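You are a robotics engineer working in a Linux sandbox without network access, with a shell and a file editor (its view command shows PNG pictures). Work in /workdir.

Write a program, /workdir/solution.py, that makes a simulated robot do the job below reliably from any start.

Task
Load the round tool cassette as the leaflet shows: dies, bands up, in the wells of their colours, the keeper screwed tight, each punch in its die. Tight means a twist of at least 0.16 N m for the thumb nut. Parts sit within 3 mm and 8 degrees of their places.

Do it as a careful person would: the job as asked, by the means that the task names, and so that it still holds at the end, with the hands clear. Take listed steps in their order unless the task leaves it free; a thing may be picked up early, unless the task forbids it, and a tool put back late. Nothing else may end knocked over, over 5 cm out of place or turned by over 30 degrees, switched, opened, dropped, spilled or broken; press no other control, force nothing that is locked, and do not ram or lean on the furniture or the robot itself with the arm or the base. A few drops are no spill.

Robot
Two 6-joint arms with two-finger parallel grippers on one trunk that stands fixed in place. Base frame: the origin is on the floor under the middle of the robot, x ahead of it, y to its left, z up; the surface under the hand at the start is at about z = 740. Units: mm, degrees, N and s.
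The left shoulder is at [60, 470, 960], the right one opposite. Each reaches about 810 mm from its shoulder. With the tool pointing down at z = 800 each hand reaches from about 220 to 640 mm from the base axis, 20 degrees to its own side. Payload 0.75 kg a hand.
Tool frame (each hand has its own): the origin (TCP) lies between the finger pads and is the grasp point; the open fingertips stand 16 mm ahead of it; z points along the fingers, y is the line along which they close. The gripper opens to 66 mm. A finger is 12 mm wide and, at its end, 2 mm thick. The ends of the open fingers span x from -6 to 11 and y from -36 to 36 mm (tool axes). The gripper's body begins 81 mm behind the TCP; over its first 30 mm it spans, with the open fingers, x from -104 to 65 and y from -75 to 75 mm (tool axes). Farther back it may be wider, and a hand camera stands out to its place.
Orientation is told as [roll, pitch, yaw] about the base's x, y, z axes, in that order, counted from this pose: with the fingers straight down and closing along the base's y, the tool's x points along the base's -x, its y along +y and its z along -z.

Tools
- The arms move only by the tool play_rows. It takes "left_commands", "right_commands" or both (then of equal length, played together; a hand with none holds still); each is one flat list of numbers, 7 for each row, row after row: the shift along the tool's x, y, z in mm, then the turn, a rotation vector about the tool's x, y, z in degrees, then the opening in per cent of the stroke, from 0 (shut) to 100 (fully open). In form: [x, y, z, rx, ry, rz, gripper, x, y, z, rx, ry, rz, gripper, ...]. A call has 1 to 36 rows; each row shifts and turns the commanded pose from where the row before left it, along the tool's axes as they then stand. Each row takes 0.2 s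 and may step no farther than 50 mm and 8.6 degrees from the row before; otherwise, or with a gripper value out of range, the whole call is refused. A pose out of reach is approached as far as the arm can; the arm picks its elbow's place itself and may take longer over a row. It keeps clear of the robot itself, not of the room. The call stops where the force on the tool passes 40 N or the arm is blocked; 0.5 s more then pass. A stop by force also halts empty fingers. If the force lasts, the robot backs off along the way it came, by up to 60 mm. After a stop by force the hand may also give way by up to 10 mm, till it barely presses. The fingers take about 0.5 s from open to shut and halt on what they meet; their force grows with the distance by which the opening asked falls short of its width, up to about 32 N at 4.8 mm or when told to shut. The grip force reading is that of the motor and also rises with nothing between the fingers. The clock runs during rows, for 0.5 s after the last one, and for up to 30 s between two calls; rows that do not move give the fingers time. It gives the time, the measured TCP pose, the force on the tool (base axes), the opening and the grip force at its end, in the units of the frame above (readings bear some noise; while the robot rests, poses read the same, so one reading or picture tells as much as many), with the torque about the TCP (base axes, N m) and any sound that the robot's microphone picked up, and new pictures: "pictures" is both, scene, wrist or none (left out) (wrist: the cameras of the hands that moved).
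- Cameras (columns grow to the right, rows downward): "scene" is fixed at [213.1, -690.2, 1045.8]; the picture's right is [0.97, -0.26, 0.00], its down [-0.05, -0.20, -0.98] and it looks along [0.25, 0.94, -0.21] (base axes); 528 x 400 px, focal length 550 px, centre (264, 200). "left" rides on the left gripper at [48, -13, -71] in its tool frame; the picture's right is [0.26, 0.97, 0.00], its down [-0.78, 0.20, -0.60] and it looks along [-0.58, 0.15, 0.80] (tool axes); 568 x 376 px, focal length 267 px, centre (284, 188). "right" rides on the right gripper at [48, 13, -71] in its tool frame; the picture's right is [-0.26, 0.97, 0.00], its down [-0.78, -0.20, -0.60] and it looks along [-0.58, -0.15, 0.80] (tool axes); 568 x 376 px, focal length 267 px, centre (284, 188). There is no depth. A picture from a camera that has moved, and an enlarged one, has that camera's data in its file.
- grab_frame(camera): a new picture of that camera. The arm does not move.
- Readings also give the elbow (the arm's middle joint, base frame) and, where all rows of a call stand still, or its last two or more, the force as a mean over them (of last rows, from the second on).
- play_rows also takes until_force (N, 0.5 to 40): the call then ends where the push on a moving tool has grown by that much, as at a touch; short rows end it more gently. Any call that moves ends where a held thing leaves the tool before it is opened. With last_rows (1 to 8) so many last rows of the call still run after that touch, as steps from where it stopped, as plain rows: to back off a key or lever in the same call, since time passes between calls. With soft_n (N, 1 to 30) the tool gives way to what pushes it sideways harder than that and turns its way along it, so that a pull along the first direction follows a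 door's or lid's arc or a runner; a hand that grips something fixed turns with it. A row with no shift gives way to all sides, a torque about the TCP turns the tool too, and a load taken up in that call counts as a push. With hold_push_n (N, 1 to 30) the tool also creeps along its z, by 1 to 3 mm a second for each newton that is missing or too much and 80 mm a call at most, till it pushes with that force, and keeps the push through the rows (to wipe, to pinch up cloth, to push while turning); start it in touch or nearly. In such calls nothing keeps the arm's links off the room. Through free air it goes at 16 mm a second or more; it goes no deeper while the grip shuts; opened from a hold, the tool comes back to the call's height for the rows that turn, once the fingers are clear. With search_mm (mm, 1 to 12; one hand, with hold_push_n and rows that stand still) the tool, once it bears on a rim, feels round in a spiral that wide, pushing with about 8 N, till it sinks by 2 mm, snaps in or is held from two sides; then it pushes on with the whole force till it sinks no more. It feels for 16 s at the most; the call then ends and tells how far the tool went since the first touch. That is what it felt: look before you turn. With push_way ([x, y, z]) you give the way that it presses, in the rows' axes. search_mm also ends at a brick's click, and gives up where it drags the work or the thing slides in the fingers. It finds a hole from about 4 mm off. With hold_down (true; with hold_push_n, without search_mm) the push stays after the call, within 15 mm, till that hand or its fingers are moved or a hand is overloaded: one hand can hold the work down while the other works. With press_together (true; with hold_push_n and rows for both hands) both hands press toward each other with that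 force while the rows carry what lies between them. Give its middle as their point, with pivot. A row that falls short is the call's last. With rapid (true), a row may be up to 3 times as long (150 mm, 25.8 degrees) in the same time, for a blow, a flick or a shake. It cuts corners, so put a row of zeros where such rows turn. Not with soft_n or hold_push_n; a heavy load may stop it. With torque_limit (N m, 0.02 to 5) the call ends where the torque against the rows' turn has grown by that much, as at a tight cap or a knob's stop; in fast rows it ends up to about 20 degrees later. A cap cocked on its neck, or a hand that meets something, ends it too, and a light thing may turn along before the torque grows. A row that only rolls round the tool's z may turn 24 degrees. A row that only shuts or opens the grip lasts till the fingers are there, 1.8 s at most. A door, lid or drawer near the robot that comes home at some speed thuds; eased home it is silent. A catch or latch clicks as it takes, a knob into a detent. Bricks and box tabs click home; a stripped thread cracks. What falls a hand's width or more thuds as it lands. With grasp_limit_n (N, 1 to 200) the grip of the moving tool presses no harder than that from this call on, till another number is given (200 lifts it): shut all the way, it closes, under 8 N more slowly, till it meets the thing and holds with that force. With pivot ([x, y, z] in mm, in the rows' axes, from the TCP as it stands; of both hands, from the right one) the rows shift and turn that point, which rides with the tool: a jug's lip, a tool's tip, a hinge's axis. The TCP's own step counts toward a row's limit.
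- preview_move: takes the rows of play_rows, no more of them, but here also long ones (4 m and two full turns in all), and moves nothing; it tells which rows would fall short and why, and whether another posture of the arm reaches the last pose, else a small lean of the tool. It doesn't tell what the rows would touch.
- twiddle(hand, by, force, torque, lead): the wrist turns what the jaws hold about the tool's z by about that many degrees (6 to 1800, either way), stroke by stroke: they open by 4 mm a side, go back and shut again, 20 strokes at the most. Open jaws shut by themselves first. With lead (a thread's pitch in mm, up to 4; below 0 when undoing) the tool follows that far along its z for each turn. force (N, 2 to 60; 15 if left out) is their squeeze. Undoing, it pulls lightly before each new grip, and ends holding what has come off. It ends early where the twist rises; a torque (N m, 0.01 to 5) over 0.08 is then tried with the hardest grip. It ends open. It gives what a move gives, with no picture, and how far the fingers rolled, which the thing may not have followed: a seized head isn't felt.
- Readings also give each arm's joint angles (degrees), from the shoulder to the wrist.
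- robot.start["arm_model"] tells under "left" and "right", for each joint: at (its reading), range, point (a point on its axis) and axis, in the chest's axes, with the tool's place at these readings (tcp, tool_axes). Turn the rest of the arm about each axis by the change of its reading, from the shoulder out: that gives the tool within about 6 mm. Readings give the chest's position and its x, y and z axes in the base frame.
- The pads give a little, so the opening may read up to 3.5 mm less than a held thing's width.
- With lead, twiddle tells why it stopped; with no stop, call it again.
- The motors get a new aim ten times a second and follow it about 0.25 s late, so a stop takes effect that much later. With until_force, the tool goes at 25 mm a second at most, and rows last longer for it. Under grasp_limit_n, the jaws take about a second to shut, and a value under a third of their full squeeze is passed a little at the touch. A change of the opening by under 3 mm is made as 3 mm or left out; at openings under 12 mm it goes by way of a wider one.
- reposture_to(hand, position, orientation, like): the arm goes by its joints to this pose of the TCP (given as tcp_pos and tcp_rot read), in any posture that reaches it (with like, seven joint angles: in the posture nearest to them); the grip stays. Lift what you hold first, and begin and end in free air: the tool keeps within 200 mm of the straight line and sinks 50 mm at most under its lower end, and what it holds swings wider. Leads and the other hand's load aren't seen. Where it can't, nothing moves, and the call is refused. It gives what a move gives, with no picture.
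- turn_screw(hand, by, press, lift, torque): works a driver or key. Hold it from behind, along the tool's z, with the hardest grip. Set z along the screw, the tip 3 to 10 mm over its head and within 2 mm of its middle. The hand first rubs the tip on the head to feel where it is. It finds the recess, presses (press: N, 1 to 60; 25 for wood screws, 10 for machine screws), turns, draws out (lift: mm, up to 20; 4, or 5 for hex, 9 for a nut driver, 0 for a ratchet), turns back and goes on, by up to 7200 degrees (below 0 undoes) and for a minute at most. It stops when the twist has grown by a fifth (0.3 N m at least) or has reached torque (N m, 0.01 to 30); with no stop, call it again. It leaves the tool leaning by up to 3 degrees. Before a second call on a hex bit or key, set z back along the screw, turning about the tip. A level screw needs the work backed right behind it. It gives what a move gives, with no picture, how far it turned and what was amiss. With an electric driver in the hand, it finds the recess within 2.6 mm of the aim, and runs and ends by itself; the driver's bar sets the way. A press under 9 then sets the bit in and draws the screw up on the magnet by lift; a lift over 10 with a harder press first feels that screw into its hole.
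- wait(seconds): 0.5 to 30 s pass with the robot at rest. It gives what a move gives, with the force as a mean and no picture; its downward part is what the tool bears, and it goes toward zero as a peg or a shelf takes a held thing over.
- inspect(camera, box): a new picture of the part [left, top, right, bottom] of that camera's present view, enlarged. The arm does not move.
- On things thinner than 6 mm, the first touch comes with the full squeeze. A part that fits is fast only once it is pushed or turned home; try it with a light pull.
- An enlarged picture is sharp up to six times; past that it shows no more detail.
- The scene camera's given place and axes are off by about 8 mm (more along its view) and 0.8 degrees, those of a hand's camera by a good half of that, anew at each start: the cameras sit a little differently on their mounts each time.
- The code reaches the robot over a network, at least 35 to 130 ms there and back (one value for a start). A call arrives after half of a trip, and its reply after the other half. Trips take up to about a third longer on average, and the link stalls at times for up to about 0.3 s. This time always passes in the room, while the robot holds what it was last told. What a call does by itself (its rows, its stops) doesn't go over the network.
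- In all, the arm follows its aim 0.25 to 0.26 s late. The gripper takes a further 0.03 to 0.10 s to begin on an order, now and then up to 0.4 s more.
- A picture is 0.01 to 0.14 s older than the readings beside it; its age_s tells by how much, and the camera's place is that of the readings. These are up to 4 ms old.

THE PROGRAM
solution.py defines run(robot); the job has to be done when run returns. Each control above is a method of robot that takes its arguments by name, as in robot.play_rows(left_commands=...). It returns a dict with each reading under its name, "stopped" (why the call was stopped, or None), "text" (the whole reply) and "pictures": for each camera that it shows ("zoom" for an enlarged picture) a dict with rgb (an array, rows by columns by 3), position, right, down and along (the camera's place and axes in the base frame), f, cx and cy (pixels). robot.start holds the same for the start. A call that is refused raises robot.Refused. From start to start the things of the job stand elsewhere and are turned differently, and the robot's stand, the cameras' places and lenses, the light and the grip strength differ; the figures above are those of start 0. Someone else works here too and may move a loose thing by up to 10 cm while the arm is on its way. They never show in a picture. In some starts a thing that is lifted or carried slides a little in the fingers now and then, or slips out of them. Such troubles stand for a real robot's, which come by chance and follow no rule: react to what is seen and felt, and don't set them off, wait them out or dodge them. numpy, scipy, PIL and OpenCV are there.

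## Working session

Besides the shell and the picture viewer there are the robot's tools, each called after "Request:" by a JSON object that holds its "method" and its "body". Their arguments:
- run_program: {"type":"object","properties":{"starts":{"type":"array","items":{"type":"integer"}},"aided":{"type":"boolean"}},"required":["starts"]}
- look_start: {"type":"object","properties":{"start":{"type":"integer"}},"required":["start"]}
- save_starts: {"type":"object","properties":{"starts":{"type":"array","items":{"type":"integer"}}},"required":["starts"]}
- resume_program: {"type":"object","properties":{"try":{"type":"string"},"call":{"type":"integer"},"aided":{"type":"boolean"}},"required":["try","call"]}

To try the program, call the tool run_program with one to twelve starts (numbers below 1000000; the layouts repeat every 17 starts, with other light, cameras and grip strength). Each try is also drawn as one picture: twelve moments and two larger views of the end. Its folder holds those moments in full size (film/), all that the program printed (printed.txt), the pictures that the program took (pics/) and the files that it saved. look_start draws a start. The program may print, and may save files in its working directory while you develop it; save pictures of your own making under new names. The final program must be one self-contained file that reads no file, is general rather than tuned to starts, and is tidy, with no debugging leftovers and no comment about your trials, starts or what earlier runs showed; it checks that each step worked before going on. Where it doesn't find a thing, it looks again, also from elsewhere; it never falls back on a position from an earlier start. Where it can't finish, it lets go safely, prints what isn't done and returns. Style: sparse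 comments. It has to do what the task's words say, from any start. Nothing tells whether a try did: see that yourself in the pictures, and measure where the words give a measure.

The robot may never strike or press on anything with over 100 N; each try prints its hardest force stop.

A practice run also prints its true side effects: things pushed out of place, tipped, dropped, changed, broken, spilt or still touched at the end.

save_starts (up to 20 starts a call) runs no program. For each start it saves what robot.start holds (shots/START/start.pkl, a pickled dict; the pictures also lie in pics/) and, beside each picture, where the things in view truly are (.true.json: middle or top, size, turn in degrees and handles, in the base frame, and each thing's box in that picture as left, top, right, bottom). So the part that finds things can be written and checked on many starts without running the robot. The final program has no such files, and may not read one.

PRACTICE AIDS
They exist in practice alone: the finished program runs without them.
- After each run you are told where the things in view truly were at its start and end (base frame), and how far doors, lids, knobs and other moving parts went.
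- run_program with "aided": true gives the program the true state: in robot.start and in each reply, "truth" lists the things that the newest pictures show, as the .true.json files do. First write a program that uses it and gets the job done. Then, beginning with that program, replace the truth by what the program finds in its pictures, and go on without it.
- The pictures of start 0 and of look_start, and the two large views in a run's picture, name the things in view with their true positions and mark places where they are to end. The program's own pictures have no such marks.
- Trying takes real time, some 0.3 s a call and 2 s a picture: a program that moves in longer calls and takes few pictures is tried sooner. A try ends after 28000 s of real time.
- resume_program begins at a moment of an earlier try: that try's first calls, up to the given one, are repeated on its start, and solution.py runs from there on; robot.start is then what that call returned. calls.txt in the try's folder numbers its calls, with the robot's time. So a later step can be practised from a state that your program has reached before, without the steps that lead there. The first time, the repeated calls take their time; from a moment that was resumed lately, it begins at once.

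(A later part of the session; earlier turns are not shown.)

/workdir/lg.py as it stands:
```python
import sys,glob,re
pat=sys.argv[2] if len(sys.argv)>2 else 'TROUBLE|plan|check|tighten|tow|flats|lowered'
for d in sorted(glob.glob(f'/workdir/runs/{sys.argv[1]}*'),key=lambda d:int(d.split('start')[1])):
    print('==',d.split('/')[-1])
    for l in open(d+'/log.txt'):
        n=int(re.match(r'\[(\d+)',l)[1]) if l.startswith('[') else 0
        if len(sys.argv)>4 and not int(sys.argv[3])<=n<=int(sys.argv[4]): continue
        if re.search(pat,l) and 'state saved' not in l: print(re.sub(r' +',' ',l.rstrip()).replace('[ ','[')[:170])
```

Request:
{"method": "run_program", "body": {"starts": [10,1000,1011,208,104,304,321,311,302,300,306,315], "aided": true}}

```text
start 10: the program ran to its end; ended at 572 s after 389 calls; force stops 0; side effects: none; picture: runs/038_start10/film.png
truly, at the start (base frame, mm): cassette base middle [349.0, 143.0, 769.0], turned -10.0 degrees; red upsetting die middle [416.0, 282.0, 753.0], turned -108.0 degrees; red upsetting punch middle [583.0, 161.0, 771.0], turned 6.0 degrees; yellow hexagon die middle [499.0, 262.0, 753.0], turned 17.0 degrees; yellow hexagon punch middle [646.0, 128.0, 771.0], turned 156.0 degrees; blue piercing die middle [520.0, 109.0, 753.0], turned 134.0 degrees; blue piercing punch middle [455.0, 63.0, 771.0], turned 49.0 degrees; keeper disc middle [349.0, -121.0, 748.0], turned 104.0 degrees; thumb nut middle [456.0, -18.0, 748.0], turned -76.0 degrees; punch stand middle [560.0, -35.0, 752.0], turned -90.0 degrees; carbide segment middle [395.0, -287.0, 754.0], turned 110.0 degrees; carbide segment middle [460.0, -287.0, 754.0], turned -110.0 degrees; carbide segment middle [395.0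, -345.0, 754.0], turned -10.0 degrees; carbide segment middle [525.0, -287.0, 754.0], turned 40.0 degrees; carbide segment middle [460.0, -345.0, 754.0], turned 10.0 degrees; carbide segment middle [525.0, -345.0, 754.0], turned 175.0 degrees
truly, at the end (base frame, mm): cassette base middle [341.0, 137.0, 769.0], turned -15.0 degrees; red upsetting die middle [349.0, 169.0, 759.0], turned -160.0 degrees; red upsetting punch middle [349.0, 169.0, 787.0], turned -8.0 degrees; yellow hexagon die middle [309.0, 129.0, 759.0], turned 75.0 degrees; yellow hexagon punch middle [309.0, 129.0, 787.0], turned 14.0 degrees; blue piercing die middle [364.0, 114.0, 759.0], turned 133.0 degrees; blue piercing punch middle [364.0, 114.0, 787.0], turned 45.0 degrees; keeper disc middle [341.0, 137.0, 780.0], turned 106.0 degrees; thumb nut middle [341.0, 137.0, 797.0], turned -45.0 degrees; carbide segment middle [395.0, -345.0, 754.0], turned -10.0 degrees; carbide segment middle [395.0, -287.0, 754.0], turned 110.0 degrees; flanged casing middle [465.0, -470.0, 757.0], turned -90.0 degrees; carbide segment middle [460.0, -345.0, 754.0], turned 10.0 degrees; carbide segment middle [460.0, -287.0, 754.0], turned -110.0 degrees; clamp ring middle [465.0, -595.0, 748.0], turned -70.0 degrees; carbide segment middle [525.0, -345.0, 754.0], turned 175.0 degrees
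left hand: stopped in row 25 (left hand): the held thing left the tool; the commanded pose is now the measured one
The wrist reads a twist of 0.34 N m at the nut.
The cassette is loaded.

start 1000: the program ran to its end; ended at 1340 s after 969 calls; force stops 0; side effects: none; picture: runs/038_start1000/film.png
truly, at the start (base frame, mm): cassette base middle [430.0, 64.0, 769.0], turned 97.0 degrees; red upsetting die middle [303.0, 124.0, 753.0], turned 157.0 degrees; red upsetting punch middle [552.0, 54.0, 771.0], turned 16.0 degrees; yellow hexagon die middle [549.0, 213.0, 753.0], turned 72.0 degrees; yellow hexagon punch middle [583.0, -120.0, 771.0], turned -61.0 degrees; blue piercing die middle [606.0, 46.0, 753.0], turned -172.0 degrees; blue piercing punch middle [457.0, -135.0, 749.0], turned -117.0 degrees; keeper disc middle [344.0, -105.0, 748.0], turned -121.0 degrees; thumb nut middle [454.0, -249.0, 748.0], turned 77.0 degrees; punch stand middle [516.0, -128.0, 752.0], turned -96.0 degrees; carbide segment middle [345.0, -387.0, 754.0], turned 110.0 degrees; carbide segment middle [410.0, -387.0, 754.0], turned -110.0 degrees; carbide segment middle [475.0, -387.0, 754.0], turned 40.0 degrees; carbide segment middle [345.0, -445.0, 754.0], turned -10.0 degrees; carbide segment middle [410.0, -445.0, 754.0], turned 10.0 degrees; carbide segment middle [475.0, -445.0, 754.0], turned 175.0 degrees
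truly, at the end (base frame, mm): cassette base middle [432.0, 72.0, 769.0], turned 90.0 degrees; red upsetting die middle [399.0, 71.0, 759.0], turned -164.0 degrees; red upsetting punch middle [399.0, 71.0, 787.0], turned 28.0 degrees; yellow hexagon die middle [449.0, 44.0, 759.0], turned 59.0 degrees; yellow hexagon punch middle [449.0, 44.0, 787.0], turned -62.0 degrees; blue piercing die middle [448.0, 100.0, 759.0], turned -151.0 degrees; blue piercing punch middle [449.0, 100.0, 787.0], turned 141.0 degrees; keeper disc middle [432.0, 72.0, 780.0], turned -149.0 degrees; thumb nut middle [432.0, 72.0, 797.0], turned 122.0 degrees; carbide segment middle [345.0, -445.0, 754.0], turned -10.0 degrees; carbide segment middle [345.0, -387.0, 754.0], turned 110.0 degrees; carbide segment middle [410.0, -445.0, 754.0], turned 10.0 degrees; carbide segment middle [410.0, -387.0, 754.0], turned -110.0 degrees; flanged casing middle [415.0, -570.0, 757.0], turned -90.0 degrees; carbide segment middle [475.0, -445.0, 754.0], turned 175.0 degrees; carbide segment middle [475.0, -387.0, 754.0], turned 40.0 degrees
The wrist reads a twist of 0.26 N m at the nut.
The cassette is loaded.

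start 1011: the program ran to its end; ended at 513 s after 347 calls; force stops 0; side effects: none; picture: runs/038_start1011/film.png
truly, at the start (base frame, mm): cassette base middle [383.0, 29.0, 769.0], turned 94.0 degrees; red upsetting die middle [511.0, 175.0, 753.0], turned -127.0 degrees; red upsetting punch middle [423.0, 154.0, 771.0], turned 45.0 degrees; yellow hexagon die middle [519.0, 271.0, 753.0], turned 125.0 degrees; yellow hexagon punch middle [587.0, -174.0, 771.0], turned -79.0 degrees; blue piercing die middle [349.0, 282.0, 753.0], turned 101.0 degrees; blue piercing punch middle [595.0, -216.0, 771.0], turned -73.0 degrees; keeper disc middle [353.0, -140.0, 748.0], turned -177.0 degrees; thumb nut middle [257.0, -57.0, 748.0], turned -54.0 degrees; punch stand middle [510.0, -85.0, 752.0], turned -90.0 degrees; carbide segment middle [345.0, -337.0, 754.0], turned 110.0 degrees; carbide segment middle [410.0, -337.0, 754.0], turned -110.0 degrees; carbide segment middle [345.0, -395.0, 754.0], turned -10.0 degrees; carbide segment middle [410.0, -395.0, 754.0], turned 10.0 degrees; leaflet middle [709.0, 95.0, 873.0], turned -79.0 degrees
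truly, at the end (base frame, mm): cassette base middle [382.0, 32.0, 769.0], turned 93.0 degrees; red upsetting die middle [349.0, 30.0, 759.0], turned -78.0 degrees; red upsetting punch middle [349.0, 30.0, 787.0], turned 46.0 degrees; yellow hexagon die middle [400.0, 4.0, 759.0], turned 123.0 degrees; yellow hexagon punch middle [400.0, 4.0, 787.0], turned -57.0 degrees; blue piercing die middle [397.0, 61.0, 759.0], turned 43.0 degrees; blue piercing punch middle [396.0, 61.0, 787.0], turned -66.0 degrees; keeper disc middle [382.0, 32.0, 780.0], turned -147.0 degrees; thumb nut middle [382.0, 32.0, 797.0], turned -42.0 degrees; carbide segment middle [345.0, -395.0, 754.0], turned -10.0 degrees; carbide segment middle [345.0, -337.0, 754.0], turned 110.0 degrees; carbide segment middle [410.0, -395.0, 754.0], turned 10.0 degrees; flanged casing middle [415.0, -520.0, 757.0], turned -90.0 degrees; carbide segment middle [475.0, -395.0, 754.0], turned 175.0 degrees; carbide segment middle [475.0, -337.0, 754.0], turned 40.0 degrees; clamp ring middle [415.0, -645.0, 748.0], turned -70.0 degrees
left hand: stopped in row 5 (left hand): the held thing left the tool; the commanded pose is now the measured one
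The wrist reads a twist of 0.31 N m at the nut.
The cassette is loaded.

start 208: the program ran to its end; ended at 523 s after 371 calls; force stops 0; side effects: none; picture: runs/038_start208/film.png
truly, at the start (base frame, mm): cassette base middle [401.0, 104.0, 769.0], turned -89.0 degrees; red upsetting die middle [529.0, 75.0, 753.0], turned -174.0 degrees; red upsetting punch middle [448.0, -16.0, 771.0], turned 141.0 degrees; yellow hexagon die middle [283.0, 75.0, 753.0], turned 157.0 degrees; yellow hexagon punch middle [518.0, -137.0, 771.0], turned 41.0 degrees; blue piercing die middle [479.0, 358.0, 753.0], turned 135.0 degrees; blue piercing punch middle [548.0, 247.0, 771.0], turned 57.0 degrees; keeper disc middle [356.0, -49.0, 748.0], turned 87.0 degrees; thumb nut middle [334.0, 247.0, 748.0], turned 169.0 degrees; carbide segment middle [345.0, -287.0, 754.0], turned 110.0 degrees; punch stand middle [510.0, -35.0, 752.0], turned -90.0 degrees; carbide segment middle [345.0, -345.0, 754.0], turned -10.0 degrees; leaflet middle [729.0, 129.0, 873.0], turned -87.0 degrees
truly, at the end (base frame, mm): cassette base middle [401.0, 104.0, 769.0], turned -92.0 degrees; red upsetting die middle [434.0, 103.0, 759.0], turned -140.0 degrees; red upsetting punch middle [434.0, 103.0, 787.0], turned 156.0 degrees; yellow hexagon die middle [386.0, 133.0, 759.0], turned 177.0 degrees; yellow hexagon punch middle [386.0, 133.0, 787.0], turned 57.0 degrees; blue piercing die middle [383.0, 76.0, 759.0], turned 66.0 degrees; blue piercing punch middle [384.0, 76.0, 787.0], turned 110.0 degrees; keeper disc middle [401.0, 104.0, 780.0], turned 148.0 degrees; thumb nut middle [401.0, 104.0, 797.0], turned 168.0 degrees; carbide segment middle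 [345.0, -345.0, 754.0], turned -10.0 degrees; flanged casing middle [415.0, -470.0, 757.0], turned -90.0 degrees; carbide segment middle [410.0, -345.0, 754.0], turned 10.0 degrees; carbide segment middle [345.0, -287.0, 754.0], turned 110.0 degrees; clamp ring middle [415.0, -595.0, 748.0], turned -70.0 degrees; carbide segment middle [475.0, -345.0, 754.0], turned 175.0 degrees; carbide segment middle [475.0, -287.0, 754.0], turned 40.0 degrees
The wrist reads a twist of 0.32 N m at the nut.
The cassette is loaded.

start 104: the program ran to its end; ended at 522 s after 358 calls; force stops 0; side effects: none; picture: runs/038_start104/film.png
truly, at the start (base frame, mm): cassette base middle [433.0, 126.0, 769.0], turned -88.0 degrees; red upsetting die middle [314.0, 355.0, 753.0], turned -156.0 degrees; red upsetting punch middle [528.0, 73.0, 771.0], turned 80.0 degrees; yellow hexagon die middle [341.0, 249.0, 753.0], turned -160.0 degrees; yellow hexagon punch middle [280.0, -133.0, 771.0], turned -111.0 degrees; blue piercing die middle [402.0, 301.0, 753.0], turned 161.0 degrees; blue piercing punch middle [380.0, -129.0, 771.0], turned -80.0 degrees; keeper disc middle [379.0, -26.0, 748.0], turned -86.0 degrees; thumb nut middle [482.0, 249.0, 748.0], turned 150.0 degrees; carbide segment middle [345.0, -287.0, 754.0], turned 110.0 degrees; carbide segment middle [410.0, -287.0, 754.0], turned -110.0 degrees; punch stand middle [510.0, -35.0, 752.0], turned -90.0 degrees; carbide segment middle [475.0, -287.0, 754.0], turned 40.0 degrees; carbide segment middle [345.0, -345.0, 754.0], turned -10.0 degrees; carbide segment middle [410.0, -345.0, 754.0], turned 10.0 degrees; carbide segment middle [475.0, -345.0, 754.0], turned 175.0 degrees
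truly, at the end (base frame, mm): cassette base middle [428.0, 132.0, 769.0], turned -92.0 degrees; red upsetting punch middle [461.0, 130.0, 787.0], turned 88.0 degrees; yellow hexagon punch middle [413.0, 160.0, 787.0], turned -122.0 degrees; blue piercing die middle [411.0, 104.0, 759.0], turned 91.0 degrees; blue piercing punch middle [412.0, 104.0, 787.0], turned 14.0 degrees; keeper disc middle [428.0, 132.0, 780.0], turned -92.0 degrees; thumb nut middle [428.0, 132.0, 797.0], turned 147.0 degrees; carbide segment middle [345.0, -345.0, 754.0], turned -10.0 degrees; flanged casing middle [415.0, -470.0, 757.0], turned -90.0 degrees; carbide segment middle [345.0, -287.0, 754.0], turned 110.0 degrees; carbide segment middle [410.0, -287.0, 754.0], turned -110.0 degrees; clamp ring middle [415.0, -595.0, 748.0], turned -70.0 degrees; carbide segment middle [475.0, -345.0, 754.0], turned 175.0 degrees; carbide segment middle [475.0, -287.0, 754.0], turned 40.0 degrees
The wrist reads a twist of 0.33 N m at the nut.
The cassette is loaded.

start 304: the program ran to its end; ended at 580 s after 371 calls; force stops 0; side effects: none; picture: runs/038_start304/film.png
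truly, at the start (base frame, mm): cassette base middle [370.0, 24.0, 769.0], turned 180.0 degrees; red upsetting die middle [290.0, 220.0, 753.0], turned -17.0 degrees; red upsetting punch middle [580.0, -121.0, 771.0], turned 52.0 degrees; yellow hexagon die middle [516.0, 46.0, 753.0], turned -30.0 degrees; yellow hexagon punch middle [525.0, -16.0, 771.0], turned 1.0 degrees; blue piercing die middle [516.0, 284.0, 753.0], turned -103.0 degrees; blue piercing punch middle [344.0, -99.0, 771.0], turned 70.0 degrees; keeper disc middle [383.0, -251.0, 748.0], turned 128.0 degrees; thumb nut middle [577.0, -178.0, 748.0], turned -46.0 degrees; carbide segment middle [410.0, -387.0, 754.0], turned -110.0 degrees; carbide segment middle [345.0, -387.0, 754.0], turned 110.0 degrees; carbide segment middle [475.0, -387.0, 754.0], turned 40.0 degrees; punch stand middle [510.0, -135.0, 752.0], turned -90.0 degrees; carbide segment middle [410.0, -445.0, 754.0], turned 10.0 degrees; carbide segment middle [345.0, -445.0, 754.0], turned -10.0 degrees; carbide segment middle [475.0, -445.0, 754.0], turned 175.0 degrees
truly, at the end (base frame, mm): cassette base middle [367.0, 30.0, 769.0], turned 178.0 degrees; red upsetting die middle [366.0, -3.0, 759.0], turned -22.0 degrees; red upsetting punch middle [366.0, -3.0, 787.0], turned 61.0 degrees; yellow hexagon die middle [396.0, 45.0, 759.0], turned -90.0 degrees; yellow hexagon punch middle [396.0, 45.0, 787.0], turned -28.0 degrees; blue piercing die middle [339.0, 48.0, 759.0], turned -92.0 degrees; blue piercing punch middle [340.0, 48.0, 787.0], turned 137.0 degrees; keeper disc middle [367.0, 30.0, 780.0], turned 177.0 degrees; thumb nut middle [367.0, 30.0, 797.0], turned 0.0 degrees; carbide segment middle [345.0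, -445.0, 754.0], turned -10.0 degrees; carbide segment middle [345.0, -387.0, 754.0], turned 110.0 degrees; carbide segment middle [410.0, -445.0, 754.0], turned 10.0 degrees; carbide segment middle [410.0, -387.0, 754.0], turned -110.0 degrees; flanged casing middle [415.0, -570.0, 757.0], turned -90.0 degrees; carbide segment middle [475.0, -445.0, 754.0], turned 175.0 degrees; carbide segment middle [475.0, -387.0, 754.0], turned 40.0 degrees
The wrist reads a twist of 0.31 N m at the nut.
The cassette is loaded.

start 321: the program ran to its end; ended at 275 s after 235 calls; force stops 0; side effects: cas keeper is still touched; picture: runs/038_start321/film.png
truly, at the start (base frame, mm): cassette base middle [370.0, 24.0, 769.0], turned 180.0 degrees; red upsetting die middle [290.0, 220.0, 753.0], turned -17.0 degrees; red upsetting punch middle [580.0, -121.0, 771.0], turned 52.0 degrees; yellow hexagon die middle [516.0, 46.0, 753.0], turned -30.0 degrees; yellow hexagon punch middle [525.0, -16.0, 771.0], turned 1.0 degrees; blue piercing die middle [516.0, 284.0, 753.0], turned -103.0 degrees; blue piercing punch middle [344.0, -99.0, 771.0], turned 70.0 degrees; keeper disc middle [383.0, -251.0, 748.0], turned 128.0 degrees; thumb nut middle [577.0, -178.0, 748.0], turned -46.0 degrees; punch stand middle [510.0, -135.0, 752.0], turned -90.0 degrees; carbide segment middle [410.0, -387.0, 754.0], turned -110.0 degrees; carbide segment middle [345.0, -387.0, 754.0], turned 110.0 degrees; carbide segment middle [475.0, -387.0, 754.0], turned 40.0 degrees; carbide segment middle [410.0, -445.0, 754.0], turned 10.0 degrees; carbide segment middle [345.0, -445.0, 754.0], turned -10.0 degrees; carbide segment middle [475.0, -445.0, 754.0],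 turned 175.0 degrees
truly, at the end (base frame, mm): cassette base middle [370.0, 24.0, 769.0], turned 180.0 degrees; red upsetting die middle [371.0, -9.0, 759.0], turned -26.0 degrees; red upsetting punch middle [580.0, -121.0, 771.0], turned 52.0 degrees; yellow hexagon die middle [399.0, 41.0, 759.0], turned -90.0 degrees; yellow hexagon punch middle [525.0, -16.0, 771.0], turned 1.0 degrees; blue piercing die middle [342.0, 41.0, 759.0], turned -146.0 degrees; blue piercing punch middle [344.0, -99.0, 771.0], turned 70.0 degrees; keeper disc middle [257.0, -441.0, 1072.0], turned 145.0 degrees; thumb nut middle [577.0, -178.0, 748.0], turned -46.0 degrees; carbide segment middle [345.0, -445.0, 754.0], turned -10.0 degrees; carbide segment middle [345.0, -387.0, 754.0], turned 110.0 degrees; carbide segment middle [410.0, -445.0, 754.0], turned 10.0 degrees; carbide segment middle [410.0, -387.0, 754.0], turned -110.0 degrees; flanged casing middle [415.0, -570.0, 757.0], turned -90.0 degrees; carbide segment middle [475.0, -445.0, 754.0], turned 175.0 degrees; carbide segment middle [475.0, -387.0, 754.0], turned 40.0 degrees
the blue die is not where it was
there is no way to set the keeper down
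there is no way to set the keeper down
there is no way to set the keeper down
there is no way to set the keeper down
there is no way to set the keeper down
there is no way to set the keeper down
there is no way to set the keeper down
there is no way to set the keeper down
there is no way to set the keeper down
there is no way to set the keeper down
there is no way to set the keeper down
there is no way to set the keeper down
there is no way to set the keeper down
there is no way to set the keeper down
there is no way to set the keeper down
there is no way to set the keeper down
there is no way to set the keeper down
there is no way to set the keeper down
there is no way to set the keeper down
there is no way to set the keeper down
there is no way to set the keeper down
there is no way to set the keeper down
Not done: keeper, nut, yellow punch, red punch, blue punch

start 311: the program ran to its end; ended at 535 s after 435 calls; force stops 0; side effects: none; picture: runs/038_start311/film.png
truly, at the start (base frame, mm): cassette base middle [490.0, 58.0, 769.0], turned -91.0 degrees; red upsetting die middle [403.0, 274.0, 753.0], turned -59.0 degrees; red upsetting punch middle [535.0, -35.0, 771.0], turned 68.0 degrees; yellow hexagon die middle [547.0, 221.0, 753.0], turned 98.0 degrees; yellow hexagon punch middle [635.0, -65.0, 749.0], turned 135.0 degrees; blue piercing die middle [321.0, 139.0, 753.0], turned -144.0 degrees; blue piercing punch middle [527.0, 151.0, 771.0], turned -65.0 degrees; keeper disc middle [366.0, -212.0, 748.0], turned 141.0 degrees; thumb nut middle [333.0, 24.0, 748.0], turned 5.0 degrees; carbide segment middle [395.0, -387.0, 754.0], turned 110.0 degrees; carbide segment middle [460.0, -387.0, 754.0], turned -110.0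 degrees; punch stand middle [601.0, -166.0, 752.0], turned -75.0 degrees; carbide segment middle [395.0, -445.0, 754.0], turned -10.0 degrees; carbide segment middle [460.0, -445.0, 754.0], turned 10.0 degrees
truly, at the end (base frame, mm): cassette base middle [490.0, 58.0, 769.0], turned -91.0 degrees; red upsetting die middle [523.0, 58.0, 759.0], turned 25.0 degrees; red upsetting punch middle [535.0, -35.0, 771.0], turned 68.0 degrees; yellow hexagon die middle [474.0, 87.0, 759.0], turned 119.0 degrees; yellow hexagon punch middle [635.0, -65.0, 749.0], turned 135.0 degrees; blue piercing die middle [473.0, 30.0, 759.0], turned -157.0 degrees; blue piercing punch middle [527.0, 151.0, 771.0], turned -65.0 degrees; keeper disc middle [396.0, -115.0, 748.0], turned 157.0 degrees; thumb nut middle [333.0, 24.0, 748.0], turned 5.0 degrees; carbide segment middle [395.0, -445.0, 754.0], turned -10.0 degrees; carbide segment middle [395.0, -387.0, 754.0], turned 110.0 degrees; carbide segment middle [460.0, -387.0, 754.0], turned -110.0 degrees; flanged casing middle [465.0, -570.0, 757.0], turned -90.0 degrees; carbide segment middle [525.0, -387.0, 754.0], turned 40.0 degrees
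the red die is not where it was
right hand: stopped in row 5 (right hand): the held thing left the tool; the commanded pose is now the measured one
Not done: keeper (not found), nut, yellow punch, red punch, blue punch

start 302: the program ran to its end; ended at 569 s after 387 calls; force stops 0; side effects: none; picture: runs/038_start302/film.png
truly, at the start (base frame, mm): cassette base middle [555.0, 69.0, 769.0], turned 110.0 degrees; red upsetting die middle [406.0, 64.0, 753.0], turned -155.0 degrees; red upsetting punch middle [565.0, -252.0, 771.0], turned -66.0 degrees; yellow hexagon die middle [290.0, 74.0, 753.0], turned 132.0 degrees; yellow hexagon punch middle [367.0, -102.0, 771.0], turned -19.0 degrees; blue piercing die middle [350.0, 300.0, 753.0], turned -161.0 degrees; blue piercing punch middle [498.0, -172.0, 771.0], turned -111.0 degrees; keeper disc middle [366.0, -192.0, 748.0], turned -173.0 degrees; thumb nut middle [372.0, 202.0, 748.0], turned 122.0 degrees; carbide segment middle [395.0, -387.0, 754.0], turned 110.0 degrees; punch stand middle [560.0, -135.0, 752.0], turned -90.0 degrees; carbide segment middle [460.0, -387.0, 754.0], turned -110.0 degrees; carbide segment middle [525.0, -387.0, 754.0], turned 40.0 degrees; carbide segment middle [395.0, -445.0, 754.0], turned -10.0 degrees; carbide segment middle [460.0, -445.0, 754.0], turned 10.0 degrees; carbide segment middle [525.0, -445.0, 754.0], turned 175.0 degrees
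truly, at the end (base frame, mm): cassette base middle [509.0, 104.0, 769.0], turned 105.0 degrees; red upsetting die middle [478.0, 96.0, 759.0], turned -127.0 degrees; red upsetting punch middle [478.0, 96.0, 787.0], turned -81.0 degrees; yellow hexagon die middle [533.0, 81.0, 759.0], turned -105.0 degrees; yellow hexagon punch middle [532.0, 81.0, 787.0], turned 15.0 degrees; blue piercing die middle [518.0, 136.0, 759.0], turned 94.0 degrees; blue piercing punch middle [518.0, 136.0, 787.0], turned -90.0 degrees; keeper disc middle [509.0, 104.0, 780.0], turned -135.0 degrees; thumb nut middle [509.0, 104.0, 797.0], turned 164.0 degrees; carbide segment middle [395.0, -445.0, 754.0], turned -10.0 degrees; carbide segment middle [395.0, -387.0, 754.0], turned 110.0 degrees; carbide segment middle [460.0, -445.0, 754.0], turned 10.0 degrees; carbide segment middle [460.0, -387.0, 754.0], turned -110.0 degrees; flanged casing middle [465.0, -570.0, 757.0], turned -90.0 degrees; carbide segment middle [525.0, -445.0, 754.0], turned 175.0 degrees; carbide segment middle [525.0, -387.0, 754.0], turned 40.0 degrees
The wrist reads a twist of 0.31 N m at the nut.
The cassette is loaded.

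start 300: the program ran to its end; ended at 523 s after 353 calls; force stops 0; side effects: none; picture: runs/038_start300/film.png
truly, at the start (base frame, mm): cassette base middle [443.0, 100.0, 769.0], turned -175.0 degrees; red upsetting die middle [436.0, 248.0, 753.0], turned -88.0 degrees; red upsetting punch middle [495.0, -57.0, 771.0], turned -49.0 degrees; yellow hexagon die middle [329.0, 236.0, 753.0], turned -61.0 degrees; yellow hexagon punch middle [627.0, -57.0, 771.0], turned -33.0 degrees; blue piercing die middle [509.0, 260.0, 753.0], turned 14.0 degrees; blue piercing punch middle [290.0, 40.0, 771.0], turned -135.0 degrees; keeper disc middle [590.0, 94.0, 748.0], turned -97.0 degrees; thumb nut middle [420.0, -26.0, 748.0], turned -10.0 degrees; punch stand middle [560.0, -85.0, 752.0], turned -90.0 degrees; carbide segment middle [395.0, -337.0, 754.0], turned 110.0 degrees; carbide segment middle [460.0, -337.0, 754.0], turned -110.0 degrees; carbide segment middle [395.0, -395.0, 754.0], turned -10.0 degrees; carbide segment middle [525.0, -337.0, 754.0], turned 40.0 degrees; carbide segment middle [460.0, -395.0, 754.0], turned 10.0 degrees; carbide segment middle [525.0, -395.0, 754.0], turned 175.0 degrees
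truly, at the end (base frame, mm): cassette base middle [443.0, 100.0, 769.0], turned -176.0 degrees; red upsetting die middle [445.0, 68.0, 759.0], turned -126.0 degrees; red upsetting punch middle [445.0, 67.0, 787.0], turned -34.0 degrees; yellow hexagon die middle [471.0, 118.0, 759.0], turned -26.0 degrees; yellow hexagon punch middle [471.0, 118.0, 787.0], turned 154.0 degrees; blue piercing die middle [414.0, 114.0, 759.0], turned 21.0 degrees; blue piercing punch middle [414.0, 114.0, 787.0], turned -122.0 degrees; keeper disc middle [443.0, 100.0, 780.0], turned -55.0 degrees; thumb nut middle [443.0, 100.0, 797.0], turned -51.0 degrees; carbide segment middle [395.0, -395.0, 754.0], turned -10.0 degrees; carbide segment middle [395.0, -337.0, 754.0], turned 110.0 degrees; carbide segment middle [460.0, -395.0, 754.0], turned 10.0 degrees; flanged casing middle [465.0, -520.0, 757.0], turned -90.0 degrees; carbide segment middle [460.0, -337.0, 754.0], turned -110.0 degrees; carbide segment middle [525.0, -395.0, 754.0], turned 175.0 degrees; carbide segment middle [525.0, -337.0, 754.0], turned 40.0 degrees
The wrist reads a twist of 0.33 N m at the nut.
The cassette is loaded.

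start 306: the program ran to its end; ended at 479 s after 324 calls; force stops 0; side effects: none; picture: runs/038_start306/film.png
truly, at the start (base frame, mm): cassette base middle [383.0, 162.0, 769.0], turned -79.0 degrees; red upsetting die middle [601.0, 350.0, 753.0], turned -82.0 degrees; red upsetting punch middle [398.0, 34.0, 771.0], turned -154.0 degrees; yellow hexagon die middle [434.0, 295.0, 753.0], turned 125.0 degrees; yellow hexagon punch middle [566.0, 153.0, 771.0], turned -117.0 degrees; blue piercing die middle [502.0, 150.0, 753.0], turned -172.0 degrees; blue piercing punch middle [492.0, -163.0, 771.0], turned 17.0 degrees; keeper disc middle [351.0, -77.0, 748.0], turned -176.0 degrees; thumb nut middle [580.0, -153.0, 748.0], turned 156.0 degrees; punch stand middle [510.0, -35.0, 752.0], turned -90.0 degrees; carbide segment middle [345.0, -287.0, 754.0], turned 110.0 degrees; carbide segment middle [410.0, -287.0, 754.0], turned -110.0 degrees; carbide segment middle [475.0, -287.0, 754.0], turned 40.0 degrees; carbide segment middle [345.0, -345.0, 754.0], turned -10.0 degrees; carbide segment middle [410.0, -345.0, 754.0], turned 10.0 degrees; carbide segment middle [475.0, -345.0, 754.0], turned 175.0 degrees
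truly, at the end (base frame, mm): cassette base middle [382.0, 163.0, 769.0], turned -79.0 degrees; red upsetting die middle [415.0, 169.0, 759.0], turned 30.0 degrees; red upsetting punch middle [415.0, 169.0, 787.0], turned -125.0 degrees; yellow hexagon die middle [361.0, 187.0, 759.0], turned 131.0 degrees; yellow hexagon punch middle [361.0, 187.0, 787.0], turned -109.0 degrees; blue piercing die middle [372.0, 132.0, 759.0], turned 147.0 degrees; blue piercing punch middle [372.0, 131.0, 787.0], turned 84.0 degrees; keeper disc middle [383.0, 162.0, 780.0], turned 161.0 degrees; thumb nut middle [382.0, 163.0, 797.0], turned 121.0 degrees; carbide segment middle [345.0, -345.0, 754.0], turned -10.0 degrees; flanged casing middle [415.0, -470.0, 757.0], turned -90.0 degrees; carbide segment middle [345.0, -287.0, 754.0], turned 110.0 degrees; carbide segment middle [410.0, -345.0, 754.0], turned 10.0 degrees; carbide segment middle [410.0, -287.0, 754.0], turned -110.0 degrees; clamp ring middle [415.0, -595.0, 748.0], turned -70.0 degrees; carbide segment middle [475.0, -345.0, 754.0], turned 175.0 degrees
the yellow die is not where it was
The wrist reads a twist of 0.35 N m at the nut.
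The cassette is loaded.

start 315: the program ran to its end; ended at 547 s after 360 calls; force stops 0; side effects: none; picture: runs/038_start315/film.png
truly, at the start (base frame, mm): cassette base middle [350.0, -37.0, 769.0], turned 36.0 degrees; red upsetting die middle [511.0, 141.0, 753.0], turned 86.0 degrees; red upsetting punch middle [572.0, -12.0, 771.0], turned -166.0 degrees; yellow hexagon die middle [576.0, 137.0, 753.0], turned 60.0 degrees; yellow hexagon punch middle [450.0, 149.0, 771.0], turned 113.0 degrees; blue piercing die middle [516.0, 10.0, 753.0], turned 107.0 degrees; blue piercing punch middle [459.0, 47.0, 771.0], turned 166.0 degrees; keeper disc middle [311.0, -214.0, 748.0], turned -103.0 degrees; thumb nut middle [511.0, -345.0, 748.0], turned 149.0 degrees; punch stand middle [510.0, -185.0, 752.0], turned -90.0 degrees; carbide segment middle [345.0, -437.0, 754.0], turned 110.0 degrees; carbide segment middle [410.0, -437.0, 754.0], turned -110.0 degrees; carbide segment middle [475.0, -437.0, 754.0], turned 40.0 degrees; carbide segment middle [345.0, -495.0, 754.0], turned -10.0 degrees
truly, at the end (base frame, mm): cassette base middle [347.0, -43.0, 769.0], turned 34.0 degrees; red upsetting die middle [329.0, -15.0, 759.0], turned 78.0 degrees; red upsetting punch middle [329.0, -15.0, 787.0], turned -117.0 degrees; yellow hexagon die middle [333.0, -73.0, 759.0], turned 5.0 degrees; yellow hexagon punch middle [333.0, -73.0, 787.0], turned 65.0 degrees; blue piercing die middle [380.0, -41.0, 759.0], turned 147.0 degrees; blue piercing punch middle [380.0, -41.0, 787.0], turned -171.0 degrees; keeper disc middle [347.0, -43.0, 780.0], turned -85.0 degrees; thumb nut middle [347.0, -43.0, 797.0], turned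 147.0 degrees; carbide segment middle [345.0, -437.0, 754.0], turned 110.0 degrees; carbide segment middle [345.0, -495.0, 754.0], turned -10.0 degrees; carbide segment middle [410.0, -437.0, 754.0], turned -110.0 degrees; carbide segment middle [410.0, -495.0, 754.0], turned 10.0 degrees; carbide segment middle [475.0, -437.0, 754.0], turned 40.0 degrees; carbide segment middle [475.0, -495.0, 754.0], turned 175.0 degrees; flanged casing middle [415.0, -620.0, 757.0], turned -90.0 degrees
The wrist reads a twist of 0.33 N m at the nut.
The cassette is loaded.
```

```bash
cd /workdir && python3 lg.py 038_start321 'plan|held|TROUBLE|TRUTH keeper|lowered|hover|travel' 115 170 | cut -c1-190 | head -40; python3 lg.py 038_start311 'plan|held|TROUBLE|TRUTH keeper|confirm keeper|rummage|down' 100 440 | cut -c1-210 | head -50
```

```text
== 038_start321
[116 134s] held yellow die 0.76 [-0.03 0.01 0.01 0.02 0.03 0.11] gap 33.3
[119 136s] held yellow die 0.8 [0.01 0.02 -0. 0.04 0.03 -0.07] gap 33.3
[120 138s] hover [1.4 -0.82 1.77] [-0.52 -0.45 0.13]
[122 141s] hover [0.14 0.72 0.04] [0.13 -0.05 -0.14]
[123 142s] lowered 4.0 [2.94 0.18 11.89] [4.2, -2.8, 11.5]
[124 146s] lowered 4.0 [5. 0.52 11.87] [9.9, -9.0, -6.3]
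[125 151s] lowered 4.0 [6.28 0.46 11.89] [13.8, -15.6, -4.4]
[127 153s] held yellow die 0.76 [0.05 -0.05 0.01 -0.12 -0.13 -0.03] gap 33.3
[127 153s] travel left [408.17 57.16 848.86] level 0 room 1.0 rows 3
[130 155s] held yellow die 0.76 [-0.01 0. -0.01 0.01 0.04 0.05] gap 33.3
[133 157s] held yellow die 0.79 [-0. 0.02 0.01 0.02 0. -0.1 ] gap 33.3
[134 159s] hover [-0.04 -0.24 1.61] [-0.02 0.12 -0.02]
[135 161s] lowered 4.0 [0.15 0.26 5.8 ] [2.8, -3.8, 3.4]
[136 162s] lowered -0.5 [0.9 -0.1 0.47] [-3.6, 2.8, 3.8]
[140 166s] plan blue die left cost 0.1 lean 0 yaw -69 open 56.0 rest None
[140 166s] travel left [515.35 281.8 852.05] level 89 room 5.2 rows 9
[145 172s] TROUBLE the blue die is not where it was
[147 176s] travel left [492.64 294.01 925. ] level 0 room 32.6 rows 8
[149 179s] travel left [507.84 311.92 925. ] level 0 room 49.2 rows 8
[151 181s] travel left [491.01 270.57 925. ] level 0 room 48.0 rows 14
[153 185s] travel left [409.28 327.92 925. ] level 88 room 83.0 rows 8
[156 188s] plan blue die left cost 0.0 lean 0 yaw -17 open 56.0 rest None
[156 188s] travel left [451.8 296.63 852.57] level 0 room 69.3 rows 5
[164 198s] held blue die 0.73 [-0.1 -0.86 0.09 0.32 0. -0.03] gap 33.7
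[164 198s] TRUTH blue die [448.0, 298.0, 798.0] -103.0 0 | believed held 0 [0. 0. 13.] 0
[164 198s] travel left [346.68 39.57 846.32] level 97 room 0.4 rows 10
[167 201s] held blue die 0.76 [-0.17 0.1 -0.01 0.01 -0.03 -0.01] gap 33.7
[170 203s] held blue die 0.77 [-0. -0.04 0.02 -0.03 0. -0.01] gap 33.7
== 038_start311
[101 129s] held blue die 0.62 [0.43 0.29 0.35 0.18 -0.51 0.04] gap 33.5
[101 129s] TRUTH blue die [316.0, 129.0, 787.0] -145.0 1 | believed held 0 [0. 0. 13.] 0
[104 132s] held blue die 0.69 [-0.07 -0.07 0.07 -0.05 -0.03 0.03] gap 33.5
[107 135s] held blue die 0.64 [-0.05 -0.02 -0. 0.01 -0. 0.03] gap 33.5
[118 148s] plan keeper right cost 6.4 lean 0 yaw 42 open 48.0 rest (array([390., -120., 740.]), 0)
[128 161s] held keeper 0.64 [0.02 -0.15 0.01 0.05 -0.17 0.04] gap 25.1
[130 163s] held keeper 0.62 [-0. -0.04 0.07 0.11 0.08 -0.11] gap 25.1
[132 167s] down [4.56 0.93 0.12 0.42 -0.82 -0.01]
[136 171s] TRUTH keeper [399.0, -113.0, 748.0] 150.0 0 | believed loose 0 [394.2 -116.5 748.43] 30
[136 171s] plan keeper right cost 6.4 lean 0 yaw 50 open 48.0 rest (array([390., -120., 740.]), 0)
[144 180s] held keeper 0.65 [-0.57 -0.44 0.36 0.08 -0.08 -0.17] gap 25.1
[146 182s] held keeper 0.65 [-0. 0.03 0.02 -0.02 0.03 0.04] gap 25.1
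[148 186s] down [1.04 0.48 -0.04 -0. -0.18 -0.06]
[152 190s] TRUTH keeper [396.0, -116.0, 748.0] 150.0 0 | believed loose 0 [390.73 -119.74 748.46] 30
[152 190s] plan keeper right cost 6.4 lean 0 yaw 50 open 48.0 rest (array([390., -120., 740.]), 0)
[160 200s] held keeper 0.65 [0.49 -0.02 0.25 0.04 0.27 -0.13] gap 25.1
[162 201s] held keeper 0.65 [-0.01 -0.02 0. 0.08 0.01 -0.06] gap 25.1
[164 205s] down [0.92 0.48 0.22 -0.01 -0.08 0.03]
[168 209s] TRUTH keeper [395.0, -116.0, 748.0] 151.0 0 | believed loose 0 [390.5 -119.56 748.42] 30
[168 209s] plan keeper right cost 6.4 lean 0 yaw 50 open 48.0 rest (array([390., -120., 740.]), 0)
[176 218s] held keeper 0.66 [0.14 -0.17 0.35 0.07 0.11 -0.18] gap 25.1
[178 220s] held keeper 0.66 [0.01 0.02 -0. -0.04 -0.01 0.03] gap 25.1
[180 224s] down [0.73 0.83 2.16 -0. -0.13 0.06]
[184 228s] TRUTH keeper [395.0, -115.0, 748.0] 149.0 0 | believed loose 0 [389.99 -119.29 748.33] 29
[184 228s] plan keeper right cost 6.4 lean 0 yaw 49 open 48.0 rest (array([390., -120., 740.]), 0)
[192 237s] held keeper 0.64 [-0.19 -0.24 0.39 0.19 0.34 -0.12] gap 25.1
[194 239s] held keeper 0.64 [-0.02 0.02 -0.01 -0.03 0.02 0.01] gap 25.1
[196 243s] down [-2.09 -0.3 0.12 -0.25 0.43 0.41]
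[200 247s] TRUTH keeper [394.0, -117.0, 748.0] 151.0 0 | believed loose 0 [388.59 -121.45 748.43] 30
[200 247s] plan keeper right cost 6.4 lean 0 yaw 50 open 48.0 rest (array([390., -120., 740.]), 0)
[208 256s] held keeper 0.66 [0.32 -0.17 0.4 0.09 0.27 -0.13] gap 25.1
[210 258s] held keeper 0.65 [-0.02 0.02 -0.02 -0.09 0. 0.04] gap 25.1
[212 262s] down [0.5 0.74 0.12 0.2 -0.08 0.08]
[216 266s] TRUTH keeper [395.0, -115.0, 748.0] 150.0 0 | believed loose 0 [390.38 -119.64 748.36] 29
[216 266s] plan keeper right cost 6.4 lean 0 yaw 49 open 48.0 rest (array([390., -120., 740.]), 0)
[224 276s] held keeper 0.65 [0.19 -0.21 0.28 -0.07 0.38 -0.32] gap 25.1
[226 277s] held keeper 0.65 [-0.01 -0.03 -0.01 -0. -0.01 -0.03] gap 25.1
[228 281s] down [-0.59 0.74 -0.03 0.07 0.3 0. ]
[232 285s] TRUTH keeper [394.0, -115.0, 748.0] 150.0 0 | believed loose 0 [389.24 -119.21 748.43] 30
[232 285s] plan keeper right cost 6.4 lean 0 yaw 50 open 48.0 rest (array([390., -120., 740.]), 0)
[240 295s] held keeper 0.65 [0.3 -0.17 0.45 -0.07 0.34 -0.17] gap 25.1
[242 297s] held keeper 0.66 [0.02 -0.03 0.02 0.03 0.05 -0.03] gap 25.1
[244 301s] down [0.62 -0.45 0.15 0.05 -0.12 0.02]
[248 305s] TRUTH keeper [395.0, -116.0, 748.0] 150.0 0 | believed loose 0 [390.76 -120.42 748.44] 30
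[248 305s] plan keeper right cost 6.4 lean 0 yaw 50 open 48.0 rest (array([390., -120., 740.]), 0)
[256 314s] held keeper 0.65 [0.61 -0.1 0.03 -0.24 0.22 0.34] gap 25.1
[258 316s] held keeper 0.65 [0.03 -0.06 -0.03 0.04 0.01 -0.09] gap 25.1
[260 320s] down [1.71 0.55 0.31 0.14 -0.4 0.09]
[264 324s] TRUTH keeper [395.0, -113.0, 748.0] 150.0 0 | believed loose 0 [390.57 -117.57 748.47] 30
```

```bash
cd /workdir && python3 lg.py 038_start1000 'plan|TROUBLE|judge|tighten|lowered' | cut -c1-170 | awk 'NR<=90'
```

```text
== 038_start1000
[84 88s] plan red die left cost 0.1 lean 0 yaw -58 open 56.0 rest None
[107 121s] lowered 4.0 [1.63 -2.81 11.43] [-2.6, 2.8, 10.9]
[108 125s] lowered 4.0 [1.07 -2.99 11.16] [11.4, -16.8, -1.6]
[109 129s] lowered 4.0 [1.32 -3.76 11.03] [13.4, -17.4, -2.0]
[121 142s] lowered 4.0 [-0.4 -1.24 5.11] [0.8, 0.4, 4.1]
[122 143s] lowered -0.5 [-0.74 -1.06 1.69] [-11.3, 14.7, 5.6]
[126 147s] judge red die [-0.8 0.17 0.04 1.3 1.26 -0. ] True
[126 147s] plan yellow die left cost 1.9 lean 20 yaw -47 open 56.0 rest None
[143 167s] lowered 4.0 [-0.1 -0.92 4.28] [-1.5, -1.3, 3.2]
[144 168s] lowered -0.5 [0.3 -1.14 3.17] [-2.6, 1.6, 8.2]
[148 172s] judge yellow die [0.47 0.19 -0.36 0.23 -0.08 -0.75] True
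[148 172s] plan blue die left cost 8.3 lean 35 yaw -23 open 56.0 rest None
[170 202s] lowered 4.0 [0.76 2.62 12.25] [-13.1, 10.4, 10.9]
[171 207s] lowered 4.0 [1.19 3.06 12.36] [20.1, -13.6, -4.4]
[172 211s] lowered 4.0 [0.6 2.47 12.24] [15.4, -10.5, -6.3]
[184 224s] lowered 4.0 [2.02 3.22 12.06] [-17.1, 10.9, 10.2]
[185 228s] lowered 4.0 [2.4 3.75 12.05] [20.2, -12.6, -3.8]
[186 232s] lowered 4.0 [2.24 4.88 12.32] [13.5, -9.5, -3.3]
[198 246s] lowered 4.0 [1.47 2.21 12.26] [2.3, 2.5, 11.2]
[199 250s] lowered 4.0 [2.12 3.1 12.26] [11.6, -7.6, -2.0]
[200 254s] lowered 4.0 [2.11 4.13 12.16] [17.9, -10.9, -6.0]
[212 267s] lowered 4.0 [0.9 2.14 12.23] [-15.1, 10.6, 10.5]
[213 271s] lowered 4.0 [0.16 4.65 12.23] [19.9, -11.9, -4.6]
[214 276s] lowered 4.0 [-0.17 4.98 12.33] [16.1, -11.1, -6.3]
[224 294s] plan blue die left cost 0.2 lean 0 yaw -61 open 56.0 rest None
[247 323s] lowered 4.0 [1.29 -1.86 10.74] [3.4, -3.2, 12.1]
[248 327s] lowered 4.0 [1.1 -2.61 10.33] [16.8, -17.7, -3.4]
[249 331s] lowered 4.0 [-1.17 -2.66 9.85] [13.9, -16.8, -3.6]
[265 348s] lowered 4.0 [1.86 -0.93 11.47] [-10.3, 10.2, 10.3]
[266 353s] lowered 4.0 [0.44 -1.29 11.55] [15.7, -15.6, -4.3]
[267 357s] lowered 4.0 [-1.68 -1.99 3.89] [17.2, -19.0, -8.2]
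[268 358s] lowered -0.5 [-1.54 -2.02 3.78] [-10.4, 7.8, 9.3]
[272 362s] judge blue die [0.24 0.28 0.26 0.32 0.04 -0.01] True
[272 362s] plan keeper left cost 3.6 lean 20 yaw -52 open 48.0 rest None
[290 388s] lowered 6.0 [-2.33 -1.89 13.82] [-9.5, 10.2, 9.3]
[291 392s] lowered 6.0 [-3.73 -2.18 13.72] [13.9, -13.5, -3.5]
[292 396s] lowered 6.0 [-2.46 -2.31 13.92] [14.5, -14.1, -4.5]
[306 414s] lowered 6.0 [-3.03 -2.59 14.25] [1.4, 0.5, 12.0]
[307 418s] lowered 6.0 [-1.76 1.23 6.89] [14.2, -15.0, -9.4]
[308 420s] lowered -5.0 [-2.03 0.88 -0.16] [1.5, -1.7, 13.1]
[312 424s] judge keeper [-0.21 -0.08 -0.81 -0.34 0.11 -0.21] True
[312 424s] plan nut right cost 2.5 lean 0 yaw 31 open 52.0 rest (array([315., -15., 740.]), 0)
[332 454s] plan nut left cost 0.0 lean 0 yaw -60 open 52.0 rest None
[356 486s] lowered 2.0 [-1.06 -1.68 7.54] [8.1, -8.5, 11.4]
[370 499s] lowered 2.0 [-0.1 -3.3 9.35] [-14.7, 14.8, 7.6]
[384 512s] lowered 2.0 [-0.68 -1.2 7.2 ] [5.4, -8.5, 12.1]
[459 670s] tighten [0.23 0.25 0.28 0.27 0.27 0.27 0.27 0.33 0.18 0.31 0.33] 0.27865207617332505 -52.1502976235956 28.8 21.8
[471 682s] tighten [] 0.0 -109.74379099652116 27.7 22.0
[495 708s] tighten [0.12 0.16 0.26 0.24 0.21 0.27 0.25 0.15 0.06 0.12 0.22] 0.17588099935711102 -130.29608533092377 28.1 21.8
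[516 729s] tighten [0.18 0.16 0.17 0.16 0.18 0.23 0.21 0.23 0.18 0.27 0.11] 0.20438023154236448 -84.17756329976507 29.0 21.0
[533 745s] tighten [0.23 0.22 0.23 0.19 0.1 0.19 0.16 0.13 0.25 0.25 0.26] 0.20777824135691145 -34.79845274403512 29.3 21.8
[549 761s] tighten [0.15 0.16 0.24 0.24 0.25 0.17 0.21 0.18 0.16 0.15 0.12] 0.16611717444027863 15.858850660264785 29.3 22.3
[570 784s] tighten [0.16 0.17 0.19 0.23 0.19 0.18 0.23 0.23 0.37 0.23 0.33] 0.26224624056096485 -134.18796040727403 28.8 22.2
[574 788s] judge nut [0.23 0.35 -0.65 0.18 -0.6 -0.05] True
[574 788s] plan yellow punch right cost 7.7 lean 20 yaw 45 open 40.0 rest (array([315., 0., 740.]), 0)
[591 817s] plan yellow punch left cost 0.4 lean 10 yaw -60 open 40.0 rest None
[614 847s] lowered 8.0 [0.5 -3.01 16.39] [-2.1, 0.9, 10.9]
[615 851s] lowered 8.0 [-2.06 -1.01 8.67] [19.1, -21.6, -5.2]
[616 853s] lowered -5.0 [-1.54 -1.1 0.54] [2.6, -4.6, 10.0]
[620 857s] judge yellow punch [0.13 -0.03 0.51 -0.39 0.04 -0.04] True
[620 857s] plan red punch left cost 2.3 lean 20 yaw -43 open 40.0 rest None
[638 878s] lowered 8.0 [0.15 -1.25 7.36] [2.1, -1.5, 4.7]
[639 880s] lowered -5.0 [1.43 -3.18 0.63] [-2.5, 2.2, 14.0]
[643 884s] judge red punch [0.07 -0.28 0.35 -0.4 -0.44 0.01] True
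[908 1245s] plan blue punch right cost 16.3 lean -30 yaw 153 open 40.0 rest (array([315., 0., 740.]), 0)
[924 1274s] plan blue punch left cost 0.2 lean 0 yaw -62 open 40.0 rest None
[947 1306s] lowered 8.0 [-1.93 1.04 16.09] [-12.7, 11.7, 9.6]
[948 1310s] lowered 8.0 [-4.8 0.4 15.58] [15.7, -15.6, 0.1]
[949 1315s] lowered 8.0 [-3.84 1.55 15.59] [16.9, -18.0, -2.8]
[963 1330s] lowered 8.0 [-0.87 1.69 8.81] [4.2, -2.1, 3.9]
[964 1332s] lowered -5.0 [-3.1 2. -0.59] [6.0, -6.4, 12.2]
[968 1336s] judge blue punch [-0.86 -0.1 -0.05 -0.07 0.34 0.01] True
```

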